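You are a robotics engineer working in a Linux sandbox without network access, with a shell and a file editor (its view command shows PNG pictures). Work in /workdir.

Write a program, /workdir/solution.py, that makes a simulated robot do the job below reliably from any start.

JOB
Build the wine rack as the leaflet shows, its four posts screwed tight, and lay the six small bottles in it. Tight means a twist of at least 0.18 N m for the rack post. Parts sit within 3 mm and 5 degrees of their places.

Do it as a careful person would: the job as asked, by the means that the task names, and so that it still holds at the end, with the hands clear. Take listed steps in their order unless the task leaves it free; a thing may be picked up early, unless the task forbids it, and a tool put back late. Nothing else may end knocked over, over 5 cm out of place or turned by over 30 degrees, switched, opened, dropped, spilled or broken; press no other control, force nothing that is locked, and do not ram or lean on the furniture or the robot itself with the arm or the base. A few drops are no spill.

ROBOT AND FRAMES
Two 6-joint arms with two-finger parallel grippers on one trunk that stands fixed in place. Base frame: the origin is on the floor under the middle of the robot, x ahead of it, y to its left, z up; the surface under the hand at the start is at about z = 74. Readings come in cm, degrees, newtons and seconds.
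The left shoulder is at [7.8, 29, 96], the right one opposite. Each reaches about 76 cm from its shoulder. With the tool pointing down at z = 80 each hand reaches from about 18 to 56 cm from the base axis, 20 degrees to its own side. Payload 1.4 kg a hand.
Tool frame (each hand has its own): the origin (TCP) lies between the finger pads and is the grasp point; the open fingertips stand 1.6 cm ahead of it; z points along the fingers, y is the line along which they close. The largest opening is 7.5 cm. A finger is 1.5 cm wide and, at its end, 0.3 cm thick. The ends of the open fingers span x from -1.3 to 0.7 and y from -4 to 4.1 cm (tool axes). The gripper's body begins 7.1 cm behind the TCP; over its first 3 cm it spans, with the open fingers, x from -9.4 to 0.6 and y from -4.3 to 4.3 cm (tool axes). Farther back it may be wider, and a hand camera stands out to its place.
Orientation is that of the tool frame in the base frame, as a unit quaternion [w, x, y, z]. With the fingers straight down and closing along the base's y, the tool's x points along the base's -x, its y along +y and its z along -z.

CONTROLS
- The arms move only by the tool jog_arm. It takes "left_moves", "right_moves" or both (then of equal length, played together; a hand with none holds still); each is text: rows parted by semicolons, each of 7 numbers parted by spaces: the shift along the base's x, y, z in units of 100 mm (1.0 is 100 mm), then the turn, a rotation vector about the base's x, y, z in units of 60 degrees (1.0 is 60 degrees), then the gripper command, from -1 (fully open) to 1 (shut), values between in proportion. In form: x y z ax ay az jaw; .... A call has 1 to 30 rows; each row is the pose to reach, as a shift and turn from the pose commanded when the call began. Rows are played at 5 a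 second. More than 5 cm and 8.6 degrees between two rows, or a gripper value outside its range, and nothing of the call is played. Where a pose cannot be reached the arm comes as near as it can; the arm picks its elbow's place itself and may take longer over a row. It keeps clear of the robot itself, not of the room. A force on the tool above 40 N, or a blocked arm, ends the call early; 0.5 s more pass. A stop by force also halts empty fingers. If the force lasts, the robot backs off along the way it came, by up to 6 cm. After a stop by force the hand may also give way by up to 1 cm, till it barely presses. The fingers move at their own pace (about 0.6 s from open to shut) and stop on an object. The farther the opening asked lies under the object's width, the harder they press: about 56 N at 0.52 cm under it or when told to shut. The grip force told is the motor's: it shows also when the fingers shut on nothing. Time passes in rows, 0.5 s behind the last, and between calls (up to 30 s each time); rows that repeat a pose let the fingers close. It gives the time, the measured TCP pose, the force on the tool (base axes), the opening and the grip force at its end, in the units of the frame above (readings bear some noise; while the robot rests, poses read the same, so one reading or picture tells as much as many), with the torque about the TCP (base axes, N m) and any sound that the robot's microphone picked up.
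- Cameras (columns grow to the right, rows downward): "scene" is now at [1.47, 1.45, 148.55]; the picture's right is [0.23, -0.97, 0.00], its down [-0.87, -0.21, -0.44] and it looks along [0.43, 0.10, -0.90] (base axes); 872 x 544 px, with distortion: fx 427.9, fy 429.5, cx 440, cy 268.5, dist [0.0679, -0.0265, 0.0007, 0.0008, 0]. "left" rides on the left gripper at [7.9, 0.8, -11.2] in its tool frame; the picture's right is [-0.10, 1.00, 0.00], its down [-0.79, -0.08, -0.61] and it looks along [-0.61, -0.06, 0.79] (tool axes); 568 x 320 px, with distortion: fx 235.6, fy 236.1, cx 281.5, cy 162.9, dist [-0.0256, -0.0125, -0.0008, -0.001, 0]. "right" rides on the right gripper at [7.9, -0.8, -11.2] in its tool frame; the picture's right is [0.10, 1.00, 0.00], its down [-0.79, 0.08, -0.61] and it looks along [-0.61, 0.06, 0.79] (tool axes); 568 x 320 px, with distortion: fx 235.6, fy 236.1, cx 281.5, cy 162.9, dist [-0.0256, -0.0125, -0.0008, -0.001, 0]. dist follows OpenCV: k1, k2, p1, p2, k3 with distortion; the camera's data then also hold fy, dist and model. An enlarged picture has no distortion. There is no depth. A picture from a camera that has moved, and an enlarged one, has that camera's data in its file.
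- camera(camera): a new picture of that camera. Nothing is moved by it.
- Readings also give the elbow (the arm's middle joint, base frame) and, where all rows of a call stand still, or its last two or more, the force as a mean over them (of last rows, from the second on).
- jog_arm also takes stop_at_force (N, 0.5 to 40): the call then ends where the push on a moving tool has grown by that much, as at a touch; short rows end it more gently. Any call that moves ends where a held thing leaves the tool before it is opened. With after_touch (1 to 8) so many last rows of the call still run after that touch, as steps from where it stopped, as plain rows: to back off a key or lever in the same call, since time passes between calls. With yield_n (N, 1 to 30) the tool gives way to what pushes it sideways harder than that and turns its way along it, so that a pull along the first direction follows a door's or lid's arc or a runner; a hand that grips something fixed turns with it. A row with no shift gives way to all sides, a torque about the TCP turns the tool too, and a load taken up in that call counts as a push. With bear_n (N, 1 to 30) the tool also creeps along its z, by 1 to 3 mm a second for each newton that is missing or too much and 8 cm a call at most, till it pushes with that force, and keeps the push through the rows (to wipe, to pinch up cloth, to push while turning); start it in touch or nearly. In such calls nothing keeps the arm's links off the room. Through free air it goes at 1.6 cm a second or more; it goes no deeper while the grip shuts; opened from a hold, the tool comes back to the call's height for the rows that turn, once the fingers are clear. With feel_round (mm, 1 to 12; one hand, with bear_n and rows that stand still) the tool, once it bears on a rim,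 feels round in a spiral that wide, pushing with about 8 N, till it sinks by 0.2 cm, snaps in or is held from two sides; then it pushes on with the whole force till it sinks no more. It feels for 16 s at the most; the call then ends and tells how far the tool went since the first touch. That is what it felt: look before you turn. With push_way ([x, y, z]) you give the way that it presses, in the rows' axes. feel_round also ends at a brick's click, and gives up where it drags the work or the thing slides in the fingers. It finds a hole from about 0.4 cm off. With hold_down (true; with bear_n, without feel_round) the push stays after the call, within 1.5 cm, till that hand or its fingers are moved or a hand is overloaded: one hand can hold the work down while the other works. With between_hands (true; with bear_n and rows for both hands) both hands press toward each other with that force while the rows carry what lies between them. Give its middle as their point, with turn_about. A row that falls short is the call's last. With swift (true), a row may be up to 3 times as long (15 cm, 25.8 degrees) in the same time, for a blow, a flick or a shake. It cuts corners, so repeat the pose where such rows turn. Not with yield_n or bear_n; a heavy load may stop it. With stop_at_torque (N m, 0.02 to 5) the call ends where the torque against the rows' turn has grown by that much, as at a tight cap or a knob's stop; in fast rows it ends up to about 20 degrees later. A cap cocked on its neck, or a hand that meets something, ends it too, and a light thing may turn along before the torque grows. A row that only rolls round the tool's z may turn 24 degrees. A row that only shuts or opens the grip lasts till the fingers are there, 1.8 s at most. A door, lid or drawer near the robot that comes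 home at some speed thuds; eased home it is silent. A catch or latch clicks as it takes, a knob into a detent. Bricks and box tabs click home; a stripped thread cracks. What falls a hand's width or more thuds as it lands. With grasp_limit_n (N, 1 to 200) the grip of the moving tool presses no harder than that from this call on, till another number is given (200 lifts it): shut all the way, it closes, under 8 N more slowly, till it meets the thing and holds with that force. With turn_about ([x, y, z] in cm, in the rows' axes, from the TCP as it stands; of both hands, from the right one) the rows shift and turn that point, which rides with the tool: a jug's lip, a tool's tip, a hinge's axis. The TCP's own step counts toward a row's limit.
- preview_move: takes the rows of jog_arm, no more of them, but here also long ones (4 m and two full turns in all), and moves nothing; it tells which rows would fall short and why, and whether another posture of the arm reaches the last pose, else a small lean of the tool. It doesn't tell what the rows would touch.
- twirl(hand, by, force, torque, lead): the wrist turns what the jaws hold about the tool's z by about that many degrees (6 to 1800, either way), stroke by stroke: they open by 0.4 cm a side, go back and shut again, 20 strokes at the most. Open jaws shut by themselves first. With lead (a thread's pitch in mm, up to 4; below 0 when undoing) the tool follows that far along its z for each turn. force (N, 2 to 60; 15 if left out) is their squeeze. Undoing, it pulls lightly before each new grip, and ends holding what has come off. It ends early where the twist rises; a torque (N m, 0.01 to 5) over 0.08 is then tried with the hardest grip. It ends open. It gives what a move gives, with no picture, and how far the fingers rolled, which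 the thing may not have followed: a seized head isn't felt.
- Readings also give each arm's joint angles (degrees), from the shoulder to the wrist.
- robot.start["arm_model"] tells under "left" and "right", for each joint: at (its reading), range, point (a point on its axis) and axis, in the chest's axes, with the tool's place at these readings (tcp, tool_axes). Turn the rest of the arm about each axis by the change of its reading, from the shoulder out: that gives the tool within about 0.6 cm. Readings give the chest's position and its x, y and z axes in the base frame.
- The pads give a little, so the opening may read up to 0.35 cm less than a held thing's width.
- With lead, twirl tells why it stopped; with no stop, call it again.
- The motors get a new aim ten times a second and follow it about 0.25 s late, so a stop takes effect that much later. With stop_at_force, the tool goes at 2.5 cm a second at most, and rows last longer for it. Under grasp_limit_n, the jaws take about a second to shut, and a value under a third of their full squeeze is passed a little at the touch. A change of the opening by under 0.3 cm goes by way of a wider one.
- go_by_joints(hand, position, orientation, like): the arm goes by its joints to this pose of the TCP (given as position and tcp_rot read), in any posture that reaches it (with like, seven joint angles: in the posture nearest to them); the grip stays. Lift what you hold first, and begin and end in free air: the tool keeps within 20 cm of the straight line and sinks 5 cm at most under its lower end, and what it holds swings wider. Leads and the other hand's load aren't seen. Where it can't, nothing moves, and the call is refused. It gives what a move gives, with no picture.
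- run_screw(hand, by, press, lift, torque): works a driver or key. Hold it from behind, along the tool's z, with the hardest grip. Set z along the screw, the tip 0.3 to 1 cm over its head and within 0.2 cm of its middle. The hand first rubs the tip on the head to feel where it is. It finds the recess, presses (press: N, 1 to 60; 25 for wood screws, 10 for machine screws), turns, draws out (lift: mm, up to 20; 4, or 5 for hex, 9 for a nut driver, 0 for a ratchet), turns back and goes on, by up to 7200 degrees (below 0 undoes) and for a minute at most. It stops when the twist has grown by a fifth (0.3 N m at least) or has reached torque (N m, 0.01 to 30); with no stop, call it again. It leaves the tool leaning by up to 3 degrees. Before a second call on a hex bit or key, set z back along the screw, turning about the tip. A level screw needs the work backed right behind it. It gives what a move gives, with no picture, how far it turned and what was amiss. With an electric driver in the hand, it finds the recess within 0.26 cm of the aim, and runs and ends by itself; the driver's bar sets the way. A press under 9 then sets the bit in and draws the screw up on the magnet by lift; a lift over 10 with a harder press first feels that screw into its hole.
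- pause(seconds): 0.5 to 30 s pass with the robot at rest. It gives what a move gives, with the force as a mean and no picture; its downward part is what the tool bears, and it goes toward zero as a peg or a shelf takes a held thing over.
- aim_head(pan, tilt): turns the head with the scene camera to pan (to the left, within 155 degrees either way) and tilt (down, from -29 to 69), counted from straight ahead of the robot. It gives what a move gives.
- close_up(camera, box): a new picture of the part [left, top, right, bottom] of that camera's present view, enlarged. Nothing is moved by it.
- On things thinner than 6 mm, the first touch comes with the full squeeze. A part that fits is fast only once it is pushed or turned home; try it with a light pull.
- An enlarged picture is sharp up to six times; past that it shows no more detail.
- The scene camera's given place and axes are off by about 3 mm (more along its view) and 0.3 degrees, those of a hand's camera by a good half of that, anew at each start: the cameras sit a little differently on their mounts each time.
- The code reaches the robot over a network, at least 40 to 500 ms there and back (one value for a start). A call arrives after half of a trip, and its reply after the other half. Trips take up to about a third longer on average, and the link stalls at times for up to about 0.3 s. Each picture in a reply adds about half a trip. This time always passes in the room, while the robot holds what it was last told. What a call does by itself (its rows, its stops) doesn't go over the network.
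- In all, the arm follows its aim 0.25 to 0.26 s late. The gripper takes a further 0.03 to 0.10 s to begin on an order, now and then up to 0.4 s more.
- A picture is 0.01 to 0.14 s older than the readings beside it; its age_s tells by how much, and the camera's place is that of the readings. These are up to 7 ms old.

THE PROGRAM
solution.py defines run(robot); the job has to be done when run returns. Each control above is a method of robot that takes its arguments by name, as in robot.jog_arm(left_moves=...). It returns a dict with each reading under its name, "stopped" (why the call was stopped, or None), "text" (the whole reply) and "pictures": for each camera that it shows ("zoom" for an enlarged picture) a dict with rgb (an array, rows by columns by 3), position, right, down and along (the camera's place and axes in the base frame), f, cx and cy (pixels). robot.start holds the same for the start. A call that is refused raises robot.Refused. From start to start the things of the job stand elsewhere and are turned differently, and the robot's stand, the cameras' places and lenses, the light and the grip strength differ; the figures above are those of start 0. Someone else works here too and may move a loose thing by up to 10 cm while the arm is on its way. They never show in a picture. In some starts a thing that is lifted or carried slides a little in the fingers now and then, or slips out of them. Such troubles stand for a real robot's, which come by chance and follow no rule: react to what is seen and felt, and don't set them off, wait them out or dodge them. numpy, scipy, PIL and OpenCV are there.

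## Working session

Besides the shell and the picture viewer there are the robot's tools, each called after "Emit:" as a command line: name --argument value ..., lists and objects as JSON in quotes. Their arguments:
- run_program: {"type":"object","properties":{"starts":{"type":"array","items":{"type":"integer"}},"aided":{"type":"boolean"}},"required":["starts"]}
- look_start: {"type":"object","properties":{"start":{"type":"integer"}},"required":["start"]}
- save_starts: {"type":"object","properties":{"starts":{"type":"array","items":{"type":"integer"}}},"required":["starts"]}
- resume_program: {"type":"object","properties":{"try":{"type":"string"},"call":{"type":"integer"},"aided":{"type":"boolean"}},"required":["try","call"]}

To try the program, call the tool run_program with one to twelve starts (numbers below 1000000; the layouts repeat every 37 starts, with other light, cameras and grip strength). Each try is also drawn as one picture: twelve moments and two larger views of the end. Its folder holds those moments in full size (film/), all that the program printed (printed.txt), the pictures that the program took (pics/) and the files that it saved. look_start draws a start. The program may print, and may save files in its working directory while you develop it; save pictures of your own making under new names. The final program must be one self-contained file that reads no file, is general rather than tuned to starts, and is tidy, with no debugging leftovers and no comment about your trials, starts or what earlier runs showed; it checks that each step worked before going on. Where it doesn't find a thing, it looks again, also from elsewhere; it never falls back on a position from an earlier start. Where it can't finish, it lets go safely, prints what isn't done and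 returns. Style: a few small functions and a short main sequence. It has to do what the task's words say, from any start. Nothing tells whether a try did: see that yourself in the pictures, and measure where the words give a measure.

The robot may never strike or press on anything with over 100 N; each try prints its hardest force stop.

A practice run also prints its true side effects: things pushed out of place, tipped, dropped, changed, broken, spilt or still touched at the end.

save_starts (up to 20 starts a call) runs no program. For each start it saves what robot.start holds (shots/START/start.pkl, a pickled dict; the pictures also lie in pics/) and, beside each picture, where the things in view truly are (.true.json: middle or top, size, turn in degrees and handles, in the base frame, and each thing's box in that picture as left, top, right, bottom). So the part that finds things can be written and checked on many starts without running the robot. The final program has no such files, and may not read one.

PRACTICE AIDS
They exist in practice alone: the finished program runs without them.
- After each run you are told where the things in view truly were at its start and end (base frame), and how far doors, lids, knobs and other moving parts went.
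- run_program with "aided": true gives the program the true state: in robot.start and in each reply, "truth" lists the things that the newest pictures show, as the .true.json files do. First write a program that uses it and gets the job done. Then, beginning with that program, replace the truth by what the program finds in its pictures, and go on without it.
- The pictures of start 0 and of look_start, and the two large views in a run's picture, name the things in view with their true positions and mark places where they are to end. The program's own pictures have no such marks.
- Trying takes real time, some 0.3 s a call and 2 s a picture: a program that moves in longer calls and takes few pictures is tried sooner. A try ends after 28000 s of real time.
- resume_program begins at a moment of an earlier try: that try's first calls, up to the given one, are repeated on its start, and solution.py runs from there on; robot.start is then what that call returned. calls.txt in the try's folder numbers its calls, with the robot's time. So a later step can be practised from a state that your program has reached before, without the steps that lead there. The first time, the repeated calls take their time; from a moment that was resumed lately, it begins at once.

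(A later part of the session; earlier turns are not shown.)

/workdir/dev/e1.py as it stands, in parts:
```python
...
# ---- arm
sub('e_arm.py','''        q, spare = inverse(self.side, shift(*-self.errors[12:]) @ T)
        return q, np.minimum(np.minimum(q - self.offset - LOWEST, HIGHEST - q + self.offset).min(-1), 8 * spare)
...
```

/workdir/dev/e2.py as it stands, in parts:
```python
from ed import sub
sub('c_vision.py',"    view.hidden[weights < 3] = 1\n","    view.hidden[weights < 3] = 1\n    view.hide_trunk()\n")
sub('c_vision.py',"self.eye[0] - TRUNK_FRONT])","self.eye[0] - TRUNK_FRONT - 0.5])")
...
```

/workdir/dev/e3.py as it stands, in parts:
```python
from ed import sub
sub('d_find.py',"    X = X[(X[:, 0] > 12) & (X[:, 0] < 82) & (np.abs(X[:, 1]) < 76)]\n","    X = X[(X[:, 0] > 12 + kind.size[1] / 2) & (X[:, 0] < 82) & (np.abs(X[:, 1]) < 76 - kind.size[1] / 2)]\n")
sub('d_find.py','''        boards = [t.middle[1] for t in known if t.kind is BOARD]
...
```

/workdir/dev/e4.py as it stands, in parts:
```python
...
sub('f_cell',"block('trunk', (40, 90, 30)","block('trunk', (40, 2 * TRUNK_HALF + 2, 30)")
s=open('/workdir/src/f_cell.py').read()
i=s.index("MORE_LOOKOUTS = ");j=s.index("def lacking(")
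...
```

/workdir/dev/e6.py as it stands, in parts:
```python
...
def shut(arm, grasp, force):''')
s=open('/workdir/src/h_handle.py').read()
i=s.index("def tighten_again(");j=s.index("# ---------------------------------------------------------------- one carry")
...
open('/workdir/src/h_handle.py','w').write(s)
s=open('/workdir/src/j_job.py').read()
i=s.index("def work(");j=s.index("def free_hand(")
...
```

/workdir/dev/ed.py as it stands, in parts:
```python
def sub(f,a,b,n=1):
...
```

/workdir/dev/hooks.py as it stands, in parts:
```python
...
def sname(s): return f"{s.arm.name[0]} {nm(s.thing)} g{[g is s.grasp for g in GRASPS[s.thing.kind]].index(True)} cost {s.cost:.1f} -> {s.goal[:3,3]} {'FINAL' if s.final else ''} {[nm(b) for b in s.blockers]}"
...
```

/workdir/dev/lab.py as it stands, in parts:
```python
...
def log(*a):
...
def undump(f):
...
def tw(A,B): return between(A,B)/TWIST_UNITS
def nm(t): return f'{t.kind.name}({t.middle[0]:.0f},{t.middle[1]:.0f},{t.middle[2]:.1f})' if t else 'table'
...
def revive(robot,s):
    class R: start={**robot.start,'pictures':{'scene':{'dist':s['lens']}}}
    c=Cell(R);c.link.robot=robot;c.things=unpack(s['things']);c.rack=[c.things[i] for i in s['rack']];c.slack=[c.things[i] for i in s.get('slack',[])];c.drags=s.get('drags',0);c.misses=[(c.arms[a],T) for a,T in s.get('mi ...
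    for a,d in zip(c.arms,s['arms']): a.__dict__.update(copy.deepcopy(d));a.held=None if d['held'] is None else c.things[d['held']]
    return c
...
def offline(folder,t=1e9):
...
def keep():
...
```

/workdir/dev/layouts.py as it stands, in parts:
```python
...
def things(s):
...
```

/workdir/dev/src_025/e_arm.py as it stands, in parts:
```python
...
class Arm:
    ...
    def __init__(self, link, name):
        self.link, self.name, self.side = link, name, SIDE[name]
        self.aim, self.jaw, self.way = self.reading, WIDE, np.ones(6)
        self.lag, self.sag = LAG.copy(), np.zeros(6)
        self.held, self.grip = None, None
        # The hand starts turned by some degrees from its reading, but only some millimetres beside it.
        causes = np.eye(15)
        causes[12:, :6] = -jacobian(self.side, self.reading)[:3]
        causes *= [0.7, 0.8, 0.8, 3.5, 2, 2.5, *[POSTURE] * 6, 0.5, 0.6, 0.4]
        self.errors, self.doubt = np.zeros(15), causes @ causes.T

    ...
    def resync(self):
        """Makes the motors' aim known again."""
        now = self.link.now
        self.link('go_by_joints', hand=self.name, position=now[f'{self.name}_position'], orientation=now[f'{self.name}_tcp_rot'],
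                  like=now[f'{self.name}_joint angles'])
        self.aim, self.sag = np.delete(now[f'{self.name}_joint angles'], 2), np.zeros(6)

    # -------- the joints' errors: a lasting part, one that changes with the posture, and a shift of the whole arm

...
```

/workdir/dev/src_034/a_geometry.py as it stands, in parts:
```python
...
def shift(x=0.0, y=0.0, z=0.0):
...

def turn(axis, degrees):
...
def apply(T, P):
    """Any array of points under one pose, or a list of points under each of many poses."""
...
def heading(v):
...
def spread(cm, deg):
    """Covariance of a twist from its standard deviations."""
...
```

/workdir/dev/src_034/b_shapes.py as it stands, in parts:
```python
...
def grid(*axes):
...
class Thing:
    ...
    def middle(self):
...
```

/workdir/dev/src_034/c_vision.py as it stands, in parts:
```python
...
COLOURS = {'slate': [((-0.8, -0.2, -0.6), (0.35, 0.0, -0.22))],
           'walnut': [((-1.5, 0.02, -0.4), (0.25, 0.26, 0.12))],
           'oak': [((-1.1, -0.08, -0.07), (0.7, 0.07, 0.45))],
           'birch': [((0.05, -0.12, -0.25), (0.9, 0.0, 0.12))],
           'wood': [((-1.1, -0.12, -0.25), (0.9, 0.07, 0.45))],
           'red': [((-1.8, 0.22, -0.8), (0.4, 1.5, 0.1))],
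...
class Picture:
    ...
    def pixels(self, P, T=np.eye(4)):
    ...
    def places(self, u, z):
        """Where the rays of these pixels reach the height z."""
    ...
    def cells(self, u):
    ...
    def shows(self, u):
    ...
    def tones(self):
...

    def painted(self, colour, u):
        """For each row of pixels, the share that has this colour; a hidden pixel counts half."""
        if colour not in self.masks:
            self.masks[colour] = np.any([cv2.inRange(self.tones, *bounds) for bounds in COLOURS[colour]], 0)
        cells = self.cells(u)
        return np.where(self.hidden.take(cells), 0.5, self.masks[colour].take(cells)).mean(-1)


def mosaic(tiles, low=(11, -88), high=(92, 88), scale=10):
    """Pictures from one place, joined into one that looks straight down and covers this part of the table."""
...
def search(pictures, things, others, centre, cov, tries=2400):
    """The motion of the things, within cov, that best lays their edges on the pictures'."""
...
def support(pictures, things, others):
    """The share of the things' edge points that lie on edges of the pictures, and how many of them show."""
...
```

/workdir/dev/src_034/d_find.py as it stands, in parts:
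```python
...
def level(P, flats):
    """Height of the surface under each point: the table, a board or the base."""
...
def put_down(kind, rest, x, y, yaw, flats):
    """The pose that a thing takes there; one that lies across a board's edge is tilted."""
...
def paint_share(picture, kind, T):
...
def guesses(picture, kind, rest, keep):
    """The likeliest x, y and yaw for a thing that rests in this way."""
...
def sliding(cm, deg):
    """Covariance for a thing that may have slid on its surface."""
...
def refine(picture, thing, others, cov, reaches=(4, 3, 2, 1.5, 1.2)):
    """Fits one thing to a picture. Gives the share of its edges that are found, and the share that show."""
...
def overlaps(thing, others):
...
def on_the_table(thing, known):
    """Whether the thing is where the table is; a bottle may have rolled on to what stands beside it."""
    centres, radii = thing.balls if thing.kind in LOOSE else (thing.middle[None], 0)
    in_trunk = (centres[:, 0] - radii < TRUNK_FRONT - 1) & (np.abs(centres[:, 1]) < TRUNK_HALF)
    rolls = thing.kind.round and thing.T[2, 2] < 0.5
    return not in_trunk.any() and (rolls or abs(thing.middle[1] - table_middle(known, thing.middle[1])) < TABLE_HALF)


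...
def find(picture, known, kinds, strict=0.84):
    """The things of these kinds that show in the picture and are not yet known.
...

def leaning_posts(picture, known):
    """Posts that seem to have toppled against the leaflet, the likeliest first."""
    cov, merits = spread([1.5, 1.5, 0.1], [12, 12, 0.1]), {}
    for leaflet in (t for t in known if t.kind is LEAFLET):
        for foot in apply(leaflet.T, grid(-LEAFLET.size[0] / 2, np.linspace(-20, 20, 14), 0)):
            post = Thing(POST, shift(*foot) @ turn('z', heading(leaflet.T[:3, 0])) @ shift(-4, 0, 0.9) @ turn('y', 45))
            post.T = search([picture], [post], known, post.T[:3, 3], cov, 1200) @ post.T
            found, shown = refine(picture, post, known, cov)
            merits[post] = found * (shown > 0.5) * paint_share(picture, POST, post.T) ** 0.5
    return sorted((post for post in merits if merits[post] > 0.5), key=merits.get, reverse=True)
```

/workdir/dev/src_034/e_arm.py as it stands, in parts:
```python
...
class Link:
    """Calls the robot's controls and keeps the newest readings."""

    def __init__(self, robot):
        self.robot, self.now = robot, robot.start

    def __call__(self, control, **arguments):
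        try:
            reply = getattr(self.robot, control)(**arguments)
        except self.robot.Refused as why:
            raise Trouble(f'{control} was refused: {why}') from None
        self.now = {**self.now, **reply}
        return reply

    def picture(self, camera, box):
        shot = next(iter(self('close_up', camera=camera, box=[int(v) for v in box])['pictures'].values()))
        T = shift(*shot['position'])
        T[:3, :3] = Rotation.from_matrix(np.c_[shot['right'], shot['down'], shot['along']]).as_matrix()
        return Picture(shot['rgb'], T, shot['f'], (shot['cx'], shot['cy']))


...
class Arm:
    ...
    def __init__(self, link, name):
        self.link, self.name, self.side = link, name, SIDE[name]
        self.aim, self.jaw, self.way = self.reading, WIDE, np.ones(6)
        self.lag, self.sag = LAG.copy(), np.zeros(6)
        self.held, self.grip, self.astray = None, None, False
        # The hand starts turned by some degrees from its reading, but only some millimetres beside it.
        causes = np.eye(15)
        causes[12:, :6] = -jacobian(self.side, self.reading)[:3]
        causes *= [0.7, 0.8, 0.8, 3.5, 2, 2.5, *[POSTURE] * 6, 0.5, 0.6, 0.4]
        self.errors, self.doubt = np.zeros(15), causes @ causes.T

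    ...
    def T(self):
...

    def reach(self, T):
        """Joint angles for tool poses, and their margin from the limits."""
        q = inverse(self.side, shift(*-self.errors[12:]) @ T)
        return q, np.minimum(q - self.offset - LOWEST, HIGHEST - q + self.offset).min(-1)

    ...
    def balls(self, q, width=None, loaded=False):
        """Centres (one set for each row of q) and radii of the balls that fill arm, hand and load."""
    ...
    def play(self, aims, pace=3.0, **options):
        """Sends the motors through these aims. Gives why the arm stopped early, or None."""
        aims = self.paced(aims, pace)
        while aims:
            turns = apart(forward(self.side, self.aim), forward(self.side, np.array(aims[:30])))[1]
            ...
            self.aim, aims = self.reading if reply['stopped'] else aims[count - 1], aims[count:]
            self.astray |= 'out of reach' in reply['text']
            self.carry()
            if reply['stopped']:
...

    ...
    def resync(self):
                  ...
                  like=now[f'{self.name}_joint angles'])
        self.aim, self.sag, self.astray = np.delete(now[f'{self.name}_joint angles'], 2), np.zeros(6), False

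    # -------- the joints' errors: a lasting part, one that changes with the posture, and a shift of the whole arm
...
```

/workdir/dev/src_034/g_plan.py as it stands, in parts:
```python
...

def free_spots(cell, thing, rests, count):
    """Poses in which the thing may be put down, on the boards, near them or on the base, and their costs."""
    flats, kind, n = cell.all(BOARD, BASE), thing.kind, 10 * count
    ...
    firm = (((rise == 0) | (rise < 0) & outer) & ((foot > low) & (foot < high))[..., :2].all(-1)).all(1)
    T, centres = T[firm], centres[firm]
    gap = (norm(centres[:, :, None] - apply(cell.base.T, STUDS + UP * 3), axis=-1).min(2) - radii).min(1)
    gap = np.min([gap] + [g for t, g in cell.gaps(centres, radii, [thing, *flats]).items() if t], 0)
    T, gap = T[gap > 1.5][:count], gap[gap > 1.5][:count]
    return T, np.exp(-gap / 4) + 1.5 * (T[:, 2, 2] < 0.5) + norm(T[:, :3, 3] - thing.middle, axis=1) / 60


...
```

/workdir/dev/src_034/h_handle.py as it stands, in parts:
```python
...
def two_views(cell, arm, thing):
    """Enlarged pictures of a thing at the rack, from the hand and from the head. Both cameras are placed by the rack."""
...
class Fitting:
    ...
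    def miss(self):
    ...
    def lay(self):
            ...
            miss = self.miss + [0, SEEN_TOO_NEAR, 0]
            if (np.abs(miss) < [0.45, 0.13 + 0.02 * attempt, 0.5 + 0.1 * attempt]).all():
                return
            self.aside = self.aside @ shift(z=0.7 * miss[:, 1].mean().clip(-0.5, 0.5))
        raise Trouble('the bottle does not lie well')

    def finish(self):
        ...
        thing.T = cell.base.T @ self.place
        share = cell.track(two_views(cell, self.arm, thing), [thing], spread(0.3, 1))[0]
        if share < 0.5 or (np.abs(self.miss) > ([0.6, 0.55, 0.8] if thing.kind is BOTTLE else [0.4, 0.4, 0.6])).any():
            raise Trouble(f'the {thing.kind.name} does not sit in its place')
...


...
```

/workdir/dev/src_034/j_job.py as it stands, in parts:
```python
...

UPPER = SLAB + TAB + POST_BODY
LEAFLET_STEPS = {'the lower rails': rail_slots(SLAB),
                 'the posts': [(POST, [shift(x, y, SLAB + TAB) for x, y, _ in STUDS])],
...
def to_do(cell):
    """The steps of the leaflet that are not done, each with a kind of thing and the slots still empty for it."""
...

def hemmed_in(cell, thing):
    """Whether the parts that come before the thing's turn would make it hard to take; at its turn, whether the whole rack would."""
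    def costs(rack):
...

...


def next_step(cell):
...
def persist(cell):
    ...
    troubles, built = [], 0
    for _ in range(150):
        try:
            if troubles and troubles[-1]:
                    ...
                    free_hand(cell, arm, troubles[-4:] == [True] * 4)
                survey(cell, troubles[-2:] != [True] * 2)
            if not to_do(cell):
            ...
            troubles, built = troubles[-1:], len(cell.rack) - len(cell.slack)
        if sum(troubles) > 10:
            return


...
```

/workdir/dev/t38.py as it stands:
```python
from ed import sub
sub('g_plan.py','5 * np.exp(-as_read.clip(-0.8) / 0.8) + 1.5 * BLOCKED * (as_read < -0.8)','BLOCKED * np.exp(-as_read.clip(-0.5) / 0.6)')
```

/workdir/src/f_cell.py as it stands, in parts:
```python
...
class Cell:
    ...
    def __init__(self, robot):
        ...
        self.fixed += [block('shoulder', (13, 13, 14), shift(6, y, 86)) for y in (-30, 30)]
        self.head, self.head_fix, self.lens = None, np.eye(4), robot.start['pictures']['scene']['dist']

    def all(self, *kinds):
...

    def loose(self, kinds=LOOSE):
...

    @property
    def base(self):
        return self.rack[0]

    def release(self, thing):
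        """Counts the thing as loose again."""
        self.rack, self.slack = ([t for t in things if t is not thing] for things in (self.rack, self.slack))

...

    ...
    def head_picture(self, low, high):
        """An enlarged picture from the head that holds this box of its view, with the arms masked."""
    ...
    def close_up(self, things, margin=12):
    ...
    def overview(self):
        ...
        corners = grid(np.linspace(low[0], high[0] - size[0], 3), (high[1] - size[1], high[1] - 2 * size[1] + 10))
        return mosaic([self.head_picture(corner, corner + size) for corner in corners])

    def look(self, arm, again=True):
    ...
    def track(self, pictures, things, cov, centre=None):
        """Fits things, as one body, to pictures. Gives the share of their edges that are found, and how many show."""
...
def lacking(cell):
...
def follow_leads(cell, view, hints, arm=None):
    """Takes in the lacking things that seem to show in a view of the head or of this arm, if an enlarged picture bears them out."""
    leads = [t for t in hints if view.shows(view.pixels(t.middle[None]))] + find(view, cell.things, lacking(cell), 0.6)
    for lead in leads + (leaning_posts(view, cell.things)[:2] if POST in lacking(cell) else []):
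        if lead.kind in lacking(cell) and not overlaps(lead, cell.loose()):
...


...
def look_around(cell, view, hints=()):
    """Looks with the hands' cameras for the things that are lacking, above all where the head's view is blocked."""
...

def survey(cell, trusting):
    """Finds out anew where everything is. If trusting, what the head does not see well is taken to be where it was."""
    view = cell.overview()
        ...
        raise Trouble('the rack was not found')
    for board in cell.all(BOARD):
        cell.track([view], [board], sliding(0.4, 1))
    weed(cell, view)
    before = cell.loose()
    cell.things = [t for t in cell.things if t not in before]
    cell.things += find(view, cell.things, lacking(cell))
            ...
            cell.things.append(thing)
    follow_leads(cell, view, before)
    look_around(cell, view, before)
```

```bash
cd /workdir/dev; cat > e10.py <<'E'
from ed import sub
# aims after a stop
sub('e_arm.py','''    """Calls the robot's controls and keeps the newest readings."""

    def __init__(self, robot):
        self.robot, self.now = robot, robot.start
''','''    """Calls the robot's controls and keeps the newest readings. astray names the arms whose motors' aim is not known."""

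    def __init__(self, robot):
        self.robot, self.now, self.astray = robot, robot.start, set()
''')
sub('e_arm.py','''        self.now = {**self.now, **reply}
        return reply
''','''        self.now = {**self.now, **reply}
        if reply.get('stopped'):
            self.astray.update(SIDE)
        return reply
''')
sub('e_arm.py',"self.held, self.grip, self.astray = None, None, False","self.held, self.grip = None, None")
sub('e_arm.py','''            self.astray |= 'out of reach' in reply['text']
''','''            if 'out of reach' in reply['text']:
                self.link.astray.add(self.name)
''')
sub('e_arm.py','''    def reach(self, T):
        """Joint angles for tool''','''    @property
    def astray(self):
        return self.name in self.link.astray or not self.held and np.abs(self.sag).max() > 2.5

    def reach(self, T):
        """Joint angles for tool''')
sub('e_arm.py','''        self.aim, self.sag, self.astray = np.delete(now[f'{self.name}_joint angles'], 2), np.zeros(6), False
''','''        self.aim, self.sag = np.delete(now[f'{self.name}_joint angles'], 2), np.zeros(6)
        self.link.astray.discard(self.name)
''')
# low things may lie under the trunk
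sub('d_find.py','''    """Whether the thing is where the table is; a bottle may have rolled on to what stands beside it."""''',
'''    """Whether the thing is where the table is. What rolls may lie on what stands beside it, or partly under the trunk."""''')
sub('d_find.py',"(np.abs(centres[:, 1]) < TRUNK_HALF)\n","(np.abs(centres[:, 1]) < TRUNK_HALF) & (centres[:, 2] + radii > TABLE + 6.5)\n")
# bare spots
sub('f_cell.py',"self.head, self.head_fix, self.lens = None, np.eye(4), robot","self.head, self.view, self.head_fix, self.lens = None, None, np.eye(4), robot")
sub('f_cell.py',"        return mosaic([self.head_picture(corner, corner + size) for corner in corners])\n",
"        self.view = mosaic([self.head_picture(corner, corner + size) for corner in corners])\n        return self.view\n")
sub('g_plan.py','''    T, gap = T[gap > 1.5][:count], gap[gap > 1.5][:count]
    return T, np.exp(-gap / 4) + 1.5 * (T[:, 2, 2] < 0.5) + norm(T[:, :3, 3] - thing.middle, axis=1) / 60
''','''    T, foot, gap = (values[gap > 1.5][:count] for values in (T, foot, gap))
    return T, np.exp(-gap / 4) + 1.5 * (T[:, 2, 2] < 0.5) + norm(T[:, :3, 3] - thing.middle, axis=1) / 60 + 10 * clutter(cell, foot)
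''')
sub('g_plan.py',"    T, centres = T[firm], centres[firm]\n","    T, centres, foot = T[firm], centres[firm], foot[firm]\n")
sub('g_plan.py','''def free_spots(cell''','''def clutter(cell, points):
    """For each row of points, the share round it that lies off the boards and does not look like the bare table."""
    around = np.concatenate([points[:, ::3] * [1, 1, 0] + d for d in grid((-1.5, 1.5), (-1.5, 1.5), TABLE)], 1)
    bare = cell.view.painted('wood', cell.view.pixels(around)[..., None, :])
    return ((bare == 0) & (level(around, cell.all(BOARD, BASE)) == TABLE)).mean(1)


def free_spots(cell''')
# bottles
sub('h_handle.py',"[0.45, 0.13 + 0.02 * attempt, 0.5 + 0.1 * attempt]","[0.25 + 0.02 * attempt, 0.13 + 0.02 * attempt, 0.35 + 0.05 * attempt]")
sub('h_handle.py',"            self.aside = self.aside @ shift(z=0.7 * miss[:, 1].mean().clip(-0.5, 0.5))\n",
"            across, along_axis = miss[:, :2].mean(0).clip(-0.5, 0.5)\n            self.aside = self.aside @ shift(-0.5 * across, 0, 0.7 * along_axis)\n")
sub('h_handle.py','''        share = cell.track(two_views(cell, self.arm, thing), [thing], spread(0.3, 1))[0]
        if share < 0.5 or (''','''        pictures = two_views(cell, self.arm, thing)
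        seen = any(cell.track(pictures, [thing], spread(cm, deg))[0] > 0.55 for cm, deg in ((0.3, 1), (0.6, 4), (0.6, 4), (1.5, 8)))
        if not seen or (''')
# things that have fallen into the rack
sub('f_cell.py','''def survey(cell, trusting):
    """Finds out anew where everything is. If trusting, what the head does not see well is taken to be where it was."""''',
'''def search_rack(cell, expected):
    """Takes in lacking things that lie askew where these were to be built in."""
    for thing in expected:
        if thing.kind in lacking(cell):
            picture = cell.close_up([thing], 25)
            for cm, deg in ((0.6, 4), (1.5, 8), (3, 20)):
                trial = Thing(thing.kind, thing.T)
                share = cell.track([picture], [trial], spread([cm, cm, 0.4], [3, 3, deg]))[0]
                if share > 0.65 and paint_share(picture, trial.kind, trial.T) > 0.5 and not overlaps(trial, cell.loose()):
                    cell.things.append(trial)
                    break


def survey(cell, trusting, expected):
    """Finds out anew where everything is. If trusting, what the head does not see well is taken to be where it was."""''')
sub('f_cell.py','''    follow_leads(cell, view, before)
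    look_around(cell, view, before)''','''    follow_leads(cell, view, before)
    search_rack(cell, expected)
    look_around(cell, view, before)''')
sub('j_job.py',"survey(cell, troubles[-2:] != [True] * 2)","survey(cell, troubles[-2:] != [True] * 2, due(cell))")
sub('j_job.py','''def hemmed_in(cell''','''def due(cell):
    """The things of the next step, as they would be in their places."""
    return [Thing(kind, cell.base.T @ slot) for _, kind, slots in to_do(cell)[:1] for slot in slots]


def hemmed_in(cell''')
sub('j_job.py','''    for _ in range(150):
        try:''','''    for _ in range(150):
        try:''')
sub('j_job.py',"        if sum(troubles) > 10:\n","        if sum(troubles) > 10 or cell.link.now['t'] > PATIENCE:\n")
sub('j_job.py',"UPPER = SLAB + TAB + POST_BODY\n","UPPER, PATIENCE = SLAB + TAB + POST_BODY, 5000\n")
E
cat ed.py; python3 e10.py && cat > t58.py <<'E'
from lab import *
# 1: the post under the trunk
p,th=undump('/workdir/runs/034_start188/d/005_find.pkl')
for k in range(3): print([f'{nm(t)} {support([p],[t],th)[0]:.2f}' for t in find(p,th,[POST],0.6)])
for n in (45,229,277):
    q,th2=undump(f'/workdir/runs/034_start188/d/{n:03d}_find.pkl');print(n,[f'{nm(t)} {support([q],[t],th2)[0]:.2f}' for t in find(q,th2,[POST],0.6)])
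# 2: the askew bottle, two views
a,th=undump(glob.glob('/workdir/runs/034_start178/d/317_*')[0]);b,_=undump(glob.glob('/workdir/runs/034_start178/d/318_*')[0])
c=offline('034_start178',1264);c.things=th;B=min((t for t in th if t.kind is BOTTLE),key=lambda t:norm(t.middle-[39,0,79.6]));T0=B.T
for k in range(4):
    B.T=T0
    print([round(s,2) for s in itertools.takewhile(lambda s:True,[c.track([a,b],[B],spread(cm,deg))[0] for cm,deg in ((0.3,1),(0.6,4),(0.6,4))])],tw(T0,B.T))
# 3: from the head alone
v,th=undump(glob.glob('/workdir/runs/034_start178/d/322_*')[0]);c=offline('034_start178',1283);c.things=th;c.rack=[min(th,key=lambda t:norm(t.middle-r.middle)) for r in c.rack]
for pic in (v,b):
  c.close_up=lambda *a:pic
  for k in range(3):
    n=len(c.things);search_rack(c,due(c)[::-1]);print(len(due(c)),[(nm(t),tw(T0,t.T)) for t in c.things[n:]]);del c.things[n:]
# 4: clutter
ims=[]
for run in ('033_start151','034_start160','034_start108','034_start172'):
    v,th=undump(f'/workdir/runs/{run}/d/001_find.pkl');c=offline(run,60);c.view=v;c.things=th;c.rack=c.all(BASE)
    t0=time.time();T,cost=free_spots(c,c.all(POST)[0],POST.rests[:1],1500);print(time.time()-t0,len(T))
    cl=clutter(c,np.concatenate([apply(T,POST.balls[::2,:3])+d for d in grid((-1,1),(-1,1),0)*1.54],1))
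    im=v.rgb[...,::-1].copy()
    for u,x in zip(v.pixels(T[:,:3,3]),cl): cv2.circle(im,tuple(u.astype(int).tolist()),4,(0,255,0) if x<.05 else (0,255,255) if x<.2 else (0,0,255),-1)
    ims.append(cv2.resize(im,None,fx=.45,fy=.45,interpolation=cv2.INTER_AREA))
cv2.imwrite('t1.png',np.vstack([np.hstack(ims[:2]),np.hstack(ims[2:])]))
E
sed -i "s/for a,d in zip(c.arms,s\['arms'\]): a.__dict__.update(copy.deepcopy(d))/for a,d in zip(c.arms,s['arms']): a.__dict__.update(copy.deepcopy({k:v for k,v in d.items() if k!='astray'}))/" lab.py; python3 t58.py
```

```text
def sub(f,a,b,n=1):
    f='/workdir/'+(f if '/' in f else 'src/'+f.removesuffix('.py')+'.py');s=open(f).read();assert s.count(a)>=1,(f,a)
    if n: assert s.count(a)==n,(f,a,s.count(a))
    open(f,'w').write(s.replace(a,b))
['post(80,-52,75.3) 0.69']
[]
['post(80,-52,75.3) 0.76']
45 []
229 []
277 []
[np.float64(0.37), np.float64(0.94), np.float64(0.94)] [-0.02  0.24 -0.37 -4.75  5.23  5.06]
[np.float64(0.4), np.float64(0.9), np.float64(0.88)] [-0.02  0.25 -0.37 -0.92  5.39  4.9 ]
[np.float64(0.41), np.float64(0.92), np.float64(0.93)] [-0.05  0.24 -0.37 -2.69  5.35  4.93]
[np.float64(0.39), np.float64(0.93), np.float64(0.91)] [-0.04  0.24 -0.37 -1.15  5.42  4.88]
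2 [('bottle(39,-8,79.6)', array([ 0.12, -7.52, -0.36, 90.53,  2.  , -1.73]))]
2 [('bottle(39,-8,79.6)', array([ 0.17, -7.48,  0.02, 90.18,  0.59,  0.06]))]
2 [('bottle(40,-8,79.5)', array([ 0.23, -7.51, -0.01, 88.43,  0.26,  0.29]))]
2 []
2 []
2 []
0.17293286323547363 1500
0.17108607292175293 1500
0.1704559326171875 1500
0.16367149353027344 1500
```

View /workdir/dev/t1.png

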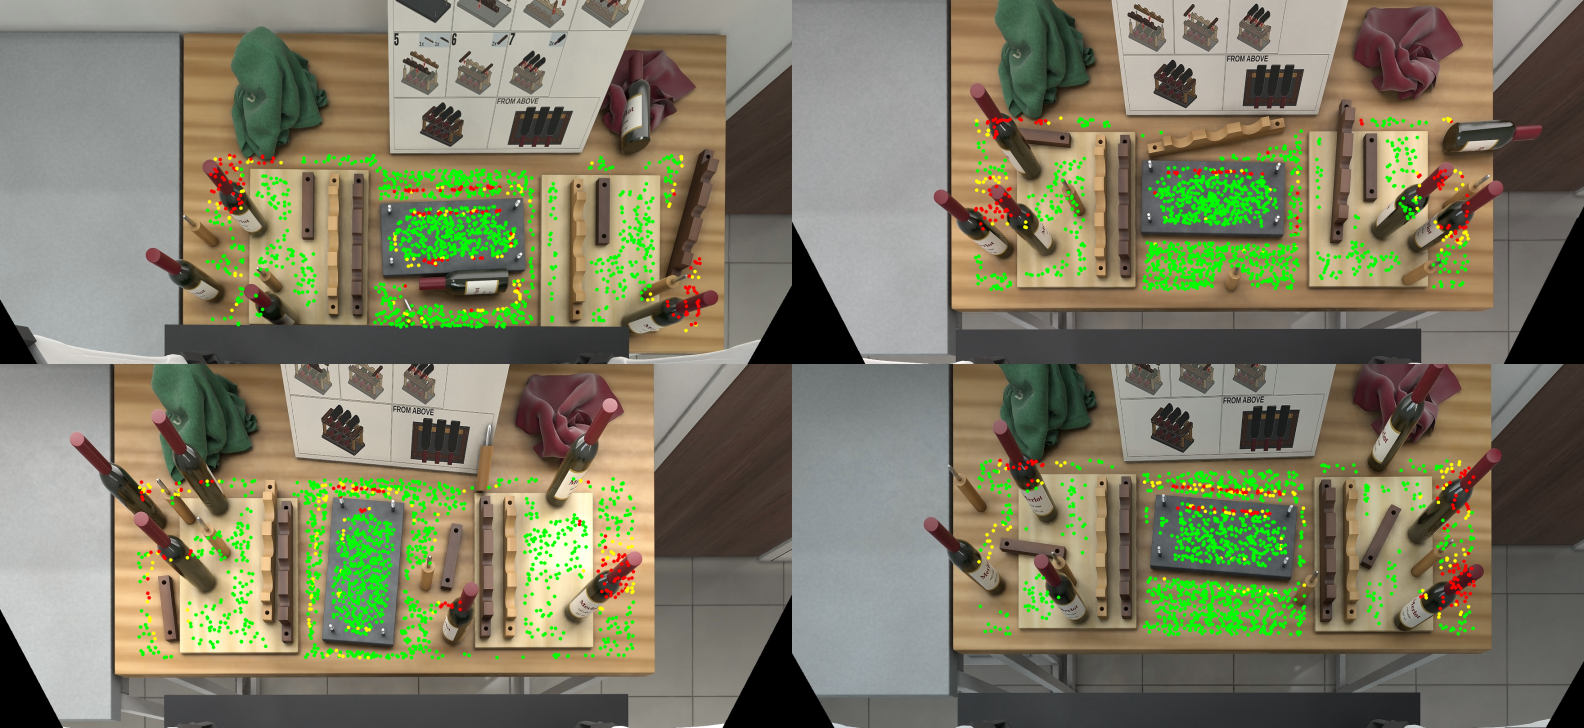

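```bash
cd /workdir/dev; cat > e11.py <<'E'
from ed import sub
import re
sub('f_cell.py',"self.head, self.view, self.head_fix, self.lens = None, None, np.eye(4), robot","self.head, self.head_fix, self.lens = None, np.eye(4), robot")
sub('f_cell.py',"        self.view = mosaic([self.head_picture(corner, corner + size) for corner in corners])\n        return self.view\n","        return mosaic([self.head_picture(corner, corner + size) for corner in corners])\n")
open('/workdir/src/g_plan.py','w').write(open('/workdir/dev/src_034/g_plan.py').read())
sub('g_plan.py','''"""Poses in which the thing may be put down, on the boards, near them or on the base, and their costs."""''',
'''"""Poses in which the thing may be put down, and their costs: on the base or on, beside or between the boards, not behind them."""''')
sub('g_plan.py','''    T, centres = T[firm], centres[firm]
''','''    for board in cell.all(BOARD):
        behind = foot[..., :2] - board.middle[:2]
        firm &= ~((behind[..., 0] > BOARD.size[0] / 2 + 0.5) & (np.abs(behind[..., 1]) < 17)).any(1)
    T, centres = T[firm], centres[firm]
''')
sub('f_cell.py',"and not overlaps(trial, cell.loose()):\n                    cell.things.append(trial)\n                    break","and not overlaps(trial, cell.all(trial.kind)):\n                    cell.things.append(trial)\n                    break")
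E
python3 e11.py; cat > t58.py <<'E'
from lab import *
p,th=undump('/workdir/runs/034_start188/d/005_find.pkl')
q,th2=undump(glob.glob('/workdir/runs/033_start151/d/016_*')[0]);true=min(th2,key=lambda t:norm(t.middle-[20,-4,75]));print(true.middle,true.T[:3,2])
for n in (5,40,45,229,265,277,330,334,306):
    q,th2=undump(f'/workdir/runs/034_start188/d/{n:03d}_find.pkl');th2=[t for t in th2 if t.kind is not POST or t.middle[2]>78]
    t=Thing(POST,true.T);t.T=search([q],[t],th2,t.middle,sliding(.5,3))@t.T
    r=refine(q,t,th2,spread(0.4,[.3,.3,2]));g=guesses(q,POST,POST.rests[1],4)
    print(n,np.round(r,2),'paint',{c:q.painted(c,q.pixels(P,t.T)).round(2) for c,P in POST.paint.items()},on_the_table(t,th2),'guess dist',norm(g[:,:2]-t.middle[:2],axis=1).min().round(1), q.tones.reshape(-1,3)[q.cells(q.pixels(POST.paint['steel'],t.T))].round(2).tolist())
a,th=undump(glob.glob('/workdir/runs/034_start178/d/317_*')[0]);b,_=undump(glob.glob('/workdir/runs/034_start178/d/318_*')[0])
T0=min((t for t in th if t.kind is BOTTLE),key=lambda t:norm(t.middle-[39,0,79.6])).T
v,th=undump(glob.glob('/workdir/runs/034_start178/d/322_*')[0]);c=offline('034_start178',1283);c.things=th;c.rack=[min(th,key=lambda t:norm(t.middle-r.middle)) for r in c.rack]
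for pic in (v,b):
  c.close_up=lambda *a:pic
  for k in range(3):
    n=len(c.things);search_rack(c,due(c)[::-1]);print(len(due(c)),[(nm(t),tw(T0,t.T)) for t in c.things[n:]]);del c.things[n:]
E
python3 t58.py; tail -8 log.txt
```

```text
[20.3  -3.85 75.16] [0.9  0.43 0.  ]
5 [0.77 0.45] paint {'steel': np.float64(1.0), 'oak': np.float64(0.62)} True guess dist 49.6 [[0.3799999952316284, -0.05999999865889549, -0.27000001072883606], [0.5600000023841858, -0.05000000074505806, -0.2800000011920929], [0.6499999761581421, -0.07999999821186066, -0.28999999165534973]]
40 [0.63 0.76] paint {'steel': np.float64(1.0), 'oak': np.float64(0.88)} True guess dist 37.5 [[0.09000000357627869, -0.03999999910593033, -0.20999999344348907], [0.11999999731779099, -0.03999999910593033, -0.2199999988079071], [0.17000000178813934, -0.029999999329447746, -0.20000000298023224]]
45 [0.61 1.  ] paint {'steel': np.float64(1.0), 'oak': np.float64(1.0)} True guess dist 32.7 [[0.2800000011920929, -0.07000000029802322, -0.25], [0.20000000298023224, -0.05000000074505806, -0.23000000417232513], [0.2199999988079071, -0.03999999910593033, -0.20000000298023224]]
229 [0.81 0.93] paint {'steel': np.float64(1.0), 'oak': np.float64(1.0)} True guess dist 0.6 [[0.029999999329447746, -0.03999999910593033, -0.1899999976158142], [0.029999999329447746, -0.029999999329447746, -0.17000000178813934], [0.18000000715255737, -0.029999999329447746, -0.18000000715255737]]
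265 [0.63 1.  ] paint {'steel': np.float64(1.0), 'oak': np.float64(1.0)} True guess dist 39.5 [[-0.15000000596046448, -0.019999999552965164, -0.20000000298023224], [-0.14000000059604645, -0.009999999776482582, -0.17000000178813934], [-0.18000000715255737, -0.0, -0.14000000059604645]]
277 [0.66 0.91] paint {'steel': np.float64(1.0), 'oak': np.float64(1.0)} True guess dist 23.6 [[0.47999998927116394, -0.07000000029802322, -0.25999999046325684], [0.6499999761581421, -0.03999999910593033, -0.25999999046325684], [0.6399999856948853, -0.03999999910593033, -0.23999999463558197]]
330 [0.54 0.96] paint {'steel': np.float64(1.0), 'oak': np.float64(1.0)} True guess dist 34.0 [[0.6800000071525574, -0.05000000074505806, -0.25], [0.6499999761581421, -0.05000000074505806, -0.23999999463558197], [0.6499999761581421, -0.03999999910593033, -0.2199999988079071]]
334 [0.6  0.75] paint {'steel': np.float64(1.0), 'oak': np.float64(0.88)} True guess dist 27.2 [[0.3400000035762787, -0.05000000074505806, -0.2199999988079071], [0.36000001430511475, -0.03999999910593033, -0.20999999344348907], [0.4000000059604645, -0.03999999910593033, -0.20999999344348907]]
306 [0.66 1.  ] paint {'steel': np.float64(1.0), 'oak': np.float64(1.0)} True guess dist 0.3 [[0.2199999988079071, -0.05000000074505806, -0.25999999046325684], [0.1899999976158142, -0.03999999910593033, -0.23000000417232513], [0.23000000417232513, -0.029999999329447746, -0.20000000298023224]]
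2 [('bottle(40,-1,79.6)', array([ 0.49,  0.25, -0.96, 88.59,  8.95, -0.64]))]
2 [('bottle(40,-1,79.8)', array([ 0.34,  0.24, -0.72, 93.32,  9.12, -1.16]))]
2 [('bottle(40,-1,79.6)', array([ 0.46,  0.25, -0.89, 90.38,  8.99, -0.77]))]
2 []
2 []
2 []
 1282.0   track 23 bottle(40,-1,80.0) 1 [-0.05  0.19 -0.63  2.37  6.53  4.99] 0.96 28
 1282.0   track 24 bottle(40,-1,79.3) 1 [ 0.28  0.21 -1.01  1.7   4.46  5.42] 0.93 28
 1282.0   track 25 bottle(40,-15,79.5) 1 [0. 0. 0. 0. 0. 0.] 0.16 88
 1282.0   track 26 bottle(40,-15,79.5) 1 [0. 0. 0. 0. 0. 0.] 0.21 82
 1282.0   track 27 bottle(40,-15,79.5) 1 [0. 0. 0. 0. 0. 0.] 0.19 85
 1282.0   track 28 bottle(40,-1,79.1) 1 [ 0.41  0.2  -1.2   0.09  4.32  4.83] 0.93 28
 1282.0   track 29 bottle(40,-1,79.3) 1 [ 0.25  0.21 -0.99 -4.76  4.23  5.69] 0.93 27
 1282.0   track 30 bottle(40,-1,79.0) 1 [ 0.42  0.21 -1.17 -3.41  3.2   5.44] 0.96 27
```

```bash
cd /workdir/dev; cat > e12.py <<'E'
from ed import sub
s=open('/workdir/src/d_find.py').read()
i=s.index('def leaning_posts')
s=s[:i]+'''def leaning_posts(known):
    """Where posts may lean that have toppled against the leaflet, each with the point that it may swing about, and a covariance."""
    for leaflet in (t for t in known if t.kind is LEAFLET):
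        for foot in apply(leaflet.T, grid(-LEAFLET.size[0] / 2, np.linspace(-20, 20, 14), 0)):
            T = shift(*foot) @ turn('z', heading(leaflet.T[:3, 0])) @ shift(-4, 0, 0.9) @ turn('y', 45)
            yield T, T[:3, 3], spread([1.5, 1.5, 0.1], [12, 12, 0.1])


def pinned_posts(picture, known):
    """The same for posts that may lie where something like a steel pin shows."""
    labels = ndimage.label(picture.mask('steel') & (picture.hidden == 0))[0]
    for v, u in (blob for blob in ndimage.value_indices(labels, ignore_value=0).values() if 8 < len(blob[0]) < 900):
        P = picture.places(np.c_[u, v], TABLE + 1.5)
        variances, axes = np.linalg.eigh(np.cov(P[:, :2].T))
        width, length = np.sqrt(12 * np.abs(variances))
        if 1.8 < length < 4.2 and 0.25 < width < 1.3:
            for way in (axes[:, 1], -axes[:, 1]):
                T = put_down(POST, POST.rests[1], *P.mean(0)[:2] + 3.4 * way, heading(way), [t for t in known if t.kind in (BOARD, BASE)])
                yield T, P.mean(0), sliding(0.3, 5)


def odd_posts(picture, known):
    """Posts that seem to lean, or that show little more than their pins; the likeliest first."""
    merits = {}
    for T, centre, cov in (*leaning_posts(known), *pinned_posts(picture, known)):
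        post = Thing(POST, T)
        if not overlaps(post, [t for t in known if t.kind is not LEAFLET]):
            post.T = search([picture], [post], known, centre, cov, 1200) @ T
            found, shown = refine(picture, post, known, cov)
            merits[post] = found * (shown > 0.35) * paint_share(picture, POST, post.T) ** 0.5
    return sorted((post for post in merits if merits[post] > 0.5), key=merits.get, reverse=True)
'''
open('/workdir/src/d_find.py','w').write(s)
sub('c_vision.py','''    def painted(self, colour, u):
        """For each row of pixels, the share that has this colour; a hidden pixel counts half."""
        if colour not in self.masks:
            self.masks[colour] = np.any([cv2.inRange(self.tones, *bounds) for bounds in COLOURS[colour]], 0)
        cells = self.cells(u)
        return np.where(self.hidden.take(cells), 0.5, self.masks[colour].take(cells)).mean(-1)
''','''    def mask(self, colour):
        if colour not in self.masks:
            self.masks[colour] = np.any([cv2.inRange(self.tones, *bounds) for bounds in COLOURS[colour]], 0)
        return self.masks[colour]

    def painted(self, colour, u):
        """For each row of pixels, the share that has this colour; a hidden pixel counts half."""
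        cells = self.cells(u)
        return np.where(self.hidden.take(cells), 0.5, self.mask(colour).take(cells)).mean(-1)
''')
sub('f_cell.py','leaning_posts(view, cell.things)[:2]','odd_posts(view, cell.things)[:3]')
E
python3 e12.py; cat > t58.py <<'E'
from lab import *
import scipy;print(scipy.__version__, POST.rests[1].round(1))
for n in (5,40,45,229,265,277,330,334,306,7,10,12,15,17,20,22):
    q,th=undump(f'/workdir/runs/034_start188/d/{n:03d}_find.pkl');th=[t for t in th if t.kind is not POST or min(norm(t.middle[:2]-p) for p in ([27,26],[37,41],[26,-55]))<2]
    t0=time.time();n_=len(list(pinned_posts(q,th)));r=odd_posts(q,th)
    print(n,n_,f'{time.time()-t0:.1f}s',[f'{nm(t)} {support([q],[t],th)[0]:.2f}' for t in r])
for run in sorted(glob.glob('/workdir/runs/03[34]_*')):
    q,th=undump(f'{run}/d/001_find.pkl');P=[t for t in th if t.kind is POST];odd=[t for t in P if t.T[2,2]<.9]
    th=[t for t in th if t not in odd]
    t0=time.time();n_=len(list(pinned_posts(q,th)));r=odd_posts(q,th)
    print(run[14:],len(P),[nm(t) for t in odd],n_,f'{time.time()-t0:.1f}s',[f'{nm(t)} {support([q],[t],th)[0]:.2f}' for t in r])
E
python3 t58.py
```

```text
1.16.1 [[ 0.   0.  -1.   5. ]
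 [ 0.   1.   0.   0. ]
 [ 1.   0.   0.   1.3]
 [ 0.   0.   0.   1. ]]
5 30 1.3s ['post(20,-4,75.3) 0.75']
40 14 0.4s ['post(76,26,75.3) 0.87']
45 2 0.3s []
229 12 0.5s []
265 18 0.9s ['post(20,-4,75.3) 0.65']
277 8 0.4s ['post(20,-4,75.3) 0.63']
330 12 0.4s []
334 22 0.6s []
306 20 0.6s ['post(20,-4,75.3) 0.67']
7 18 0.7s []
10 22 0.9s []
12 20 0.7s ['post(50,-25,80.0) 0.60', 'post(51,-22,80.4) 0.58', 'post(51,-21,80.3) 0.55']
15 38 0.9s []
17 6 0.3s []
20 14 0.5s []
22 12 0.4s []
033_start148 4 [] 26 1.1s []
033_start149 3 [] 10 0.8s []
033_start151 3 [] 10 0.8s ['post(21,-4,75.3) 0.76']
033_start156 4 [] 26 1.0s []
033_start158 4 [] 14 1.3s []
033_start159 4 [] 8 0.7s []
033_start162 4 ['post(34,18,76.1)'] 22 0.9s []
033_start163 4 [] 36 1.2s []
033_start165 4 [] 14 1.1s []
033_start166 4 [] 12 1.2s []
033_start174 3 ['post(50,48,75.3)'] 18 1.6s ['post(58,-37,75.3) 0.80']
033_start71 3 [] 20 1.6s ['post(67,-19,79.2) 0.85', 'post(67,-19,79.4) 0.68']
034_start108 3 [] 26 1.3s ['post(66,-18,79.6) 0.70', 'post(66,-18,79.5) 0.70']
034_start150 4 [] 12 1.4s []
034_start153 4 [] 16 1.9s []
034_start154 4 [] 20 1.5s []
034_start160 4 [] 18 0.9s []
034_start171 4 ['post(24,-53,75.3)'] 18 1.0s ['post(24,-53,75.3) 0.94']
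034_start172 4 [] 14 1.1s []
034_start176 4 [] 16 1.0s []
034_start178 4 [] 18 1.1s []
034_start183 4 [] 12 1.0s []
034_start188 3 [] 34 1.3s ['post(20,-4,75.3) 0.70']
034_start196 4 [] 8 0.9s ['post(61,-21,78.9) 0.53']
```

```bash
cd /workdir/dev; python3 - <<'E'
from ed import sub
sub('d_find.py',"        if not overlaps(post, [t for t in known if t.kind is not LEAFLET]):","        if on_the_table(post, known) and not overlaps(post, [t for t in known if t.kind is not LEAFLET]):")
E
cat > build.sh <<'E'
#!/bin/bash
# build.sh final -> self-contained solution.py ; build.sh dev -> logging stub ; build.sh logged -> self-contained with logging
cd /workdir
if [ "$1" = dev ]; then cp dev/stub.py solution.py
elif [ "$1" = logged ]; then
 { echo "import os"; echo "for _k in ('OMP_NUM_THREADS','OPENBLAS_NUM_THREADS'): os.environ[_k]='1'"; cat src/[a-z]_*.py; grep -v "^for _f in\|hooks.py" dev/lab.py; sed "s#float(open('/workdir/dev/limit.txt').read())#$(cat dev/limit.txt)#" dev/hooks.py
   cat <<'P'
_run=run
def run(robot):
    t0=time.time()
    try: _run(robot)
    except Exception: print(traceback.format_exc());log(traceback.format_exc())
    keep();print(round(time.time()-t0),'s real',round(time.process_time()),'s cpu')
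P
 } > solution.py
else cat src/[a-z]_*.py > solution.py; fi
wc -l solution.py
E
echo 3300 > limit.txt; ./build.sh logged; cd /tmp && python3 -c "
import sys;sys.path.insert(0,'/workdir');import solution;print(solution.run)"; cd /workdir/dev; cat t54.py | head -30; cat > t59.py <<'E'
from lab import *
c=offline('034_start188',70);q,th=undump('/workdir/runs/034_start188/d/005_find.pkl');c.rack=c.all(BASE)
p=odd_posts(q,c.things)[0];c.things.append(p);c.wary=True
for k in range(3):
    t0=time.time();print(sname(next_step(c)),time.time()-t0)
print([a.astray for a in c.arms])
E
python3 t59.py
```

```text
2378 solution.py
<function run at 0x7f211fe70400>
"""dry runs of all layouts with noisy estimates"""
import sys;args=sys.argv[1:];sys.argv=sys.argv[:1]
from t40 import *
import lab;lab.log=lambda *a:0
rng=np.random.default_rng(int(args[0])+int(time.time()));best={}
for f in sorted(glob.glob('/workdir/runs/02[2-9]_*/log.txt')+glob.glob('/workdir/runs/033_*/log.txt')):
    if open(f).read().count(' PICK ')>3: f=f.split('/')[3];best[int(f.split('start')[1])%37]=f
if args[0]=='0': print('missing',set(range(37))-set(best))
for k in sorted(best)[int(args[0])::2]:
    f=best[k];L=open(f'/workdir/runs/{f}/log.txt').read().split('\n')
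    d=[i for i,l in enumerate(L) if ' DRAG ' in l];p=[l for l in L[d[-1] if d else 0:] if ' PICK ' in l]
    if not p: print(f,'none');continue
    c=offline(f,float(p[0].split()[0]))
    for t in c.loose()+c.all(BOARD,LEAFLET): t.T=shift(*rng.normal(size=2)*(.2 if t.kind in LOOSE else .45),rng.normal()*.08)@t.T
    for a in c.arms: a.errors[:6]+=rng.normal(size=6)*[.5,.5,.5,2,1.5,1.5]
    o=dry(c);print(f,k,len(c.rack),*[x for x in o if 'FAIL' in x or re.search(r':(\d\d|[89])\.',x)],o[-1],flush=True)
l post(20,-4,75.3) g19 cost 7.7 -> [51.12 30.21 74.8 ]  [] 11.258756399154663
l post(20,-4,75.3) g19 cost 7.8 -> [49.25 37.24 74.  ]  [] 11.345092535018921
l post(20,-4,75.3) g19 cost 7.7 -> [48.07 40.18 74.  ]  [] 5.852015018463135
[np.False_, np.False_]
```

```bash
cd /workdir; rm -rf dev/src_035; cp -r src dev/src_035; df -h /workdir | tail -1
```

```text
/dev/vda        252G   19G   63G  24% /
```

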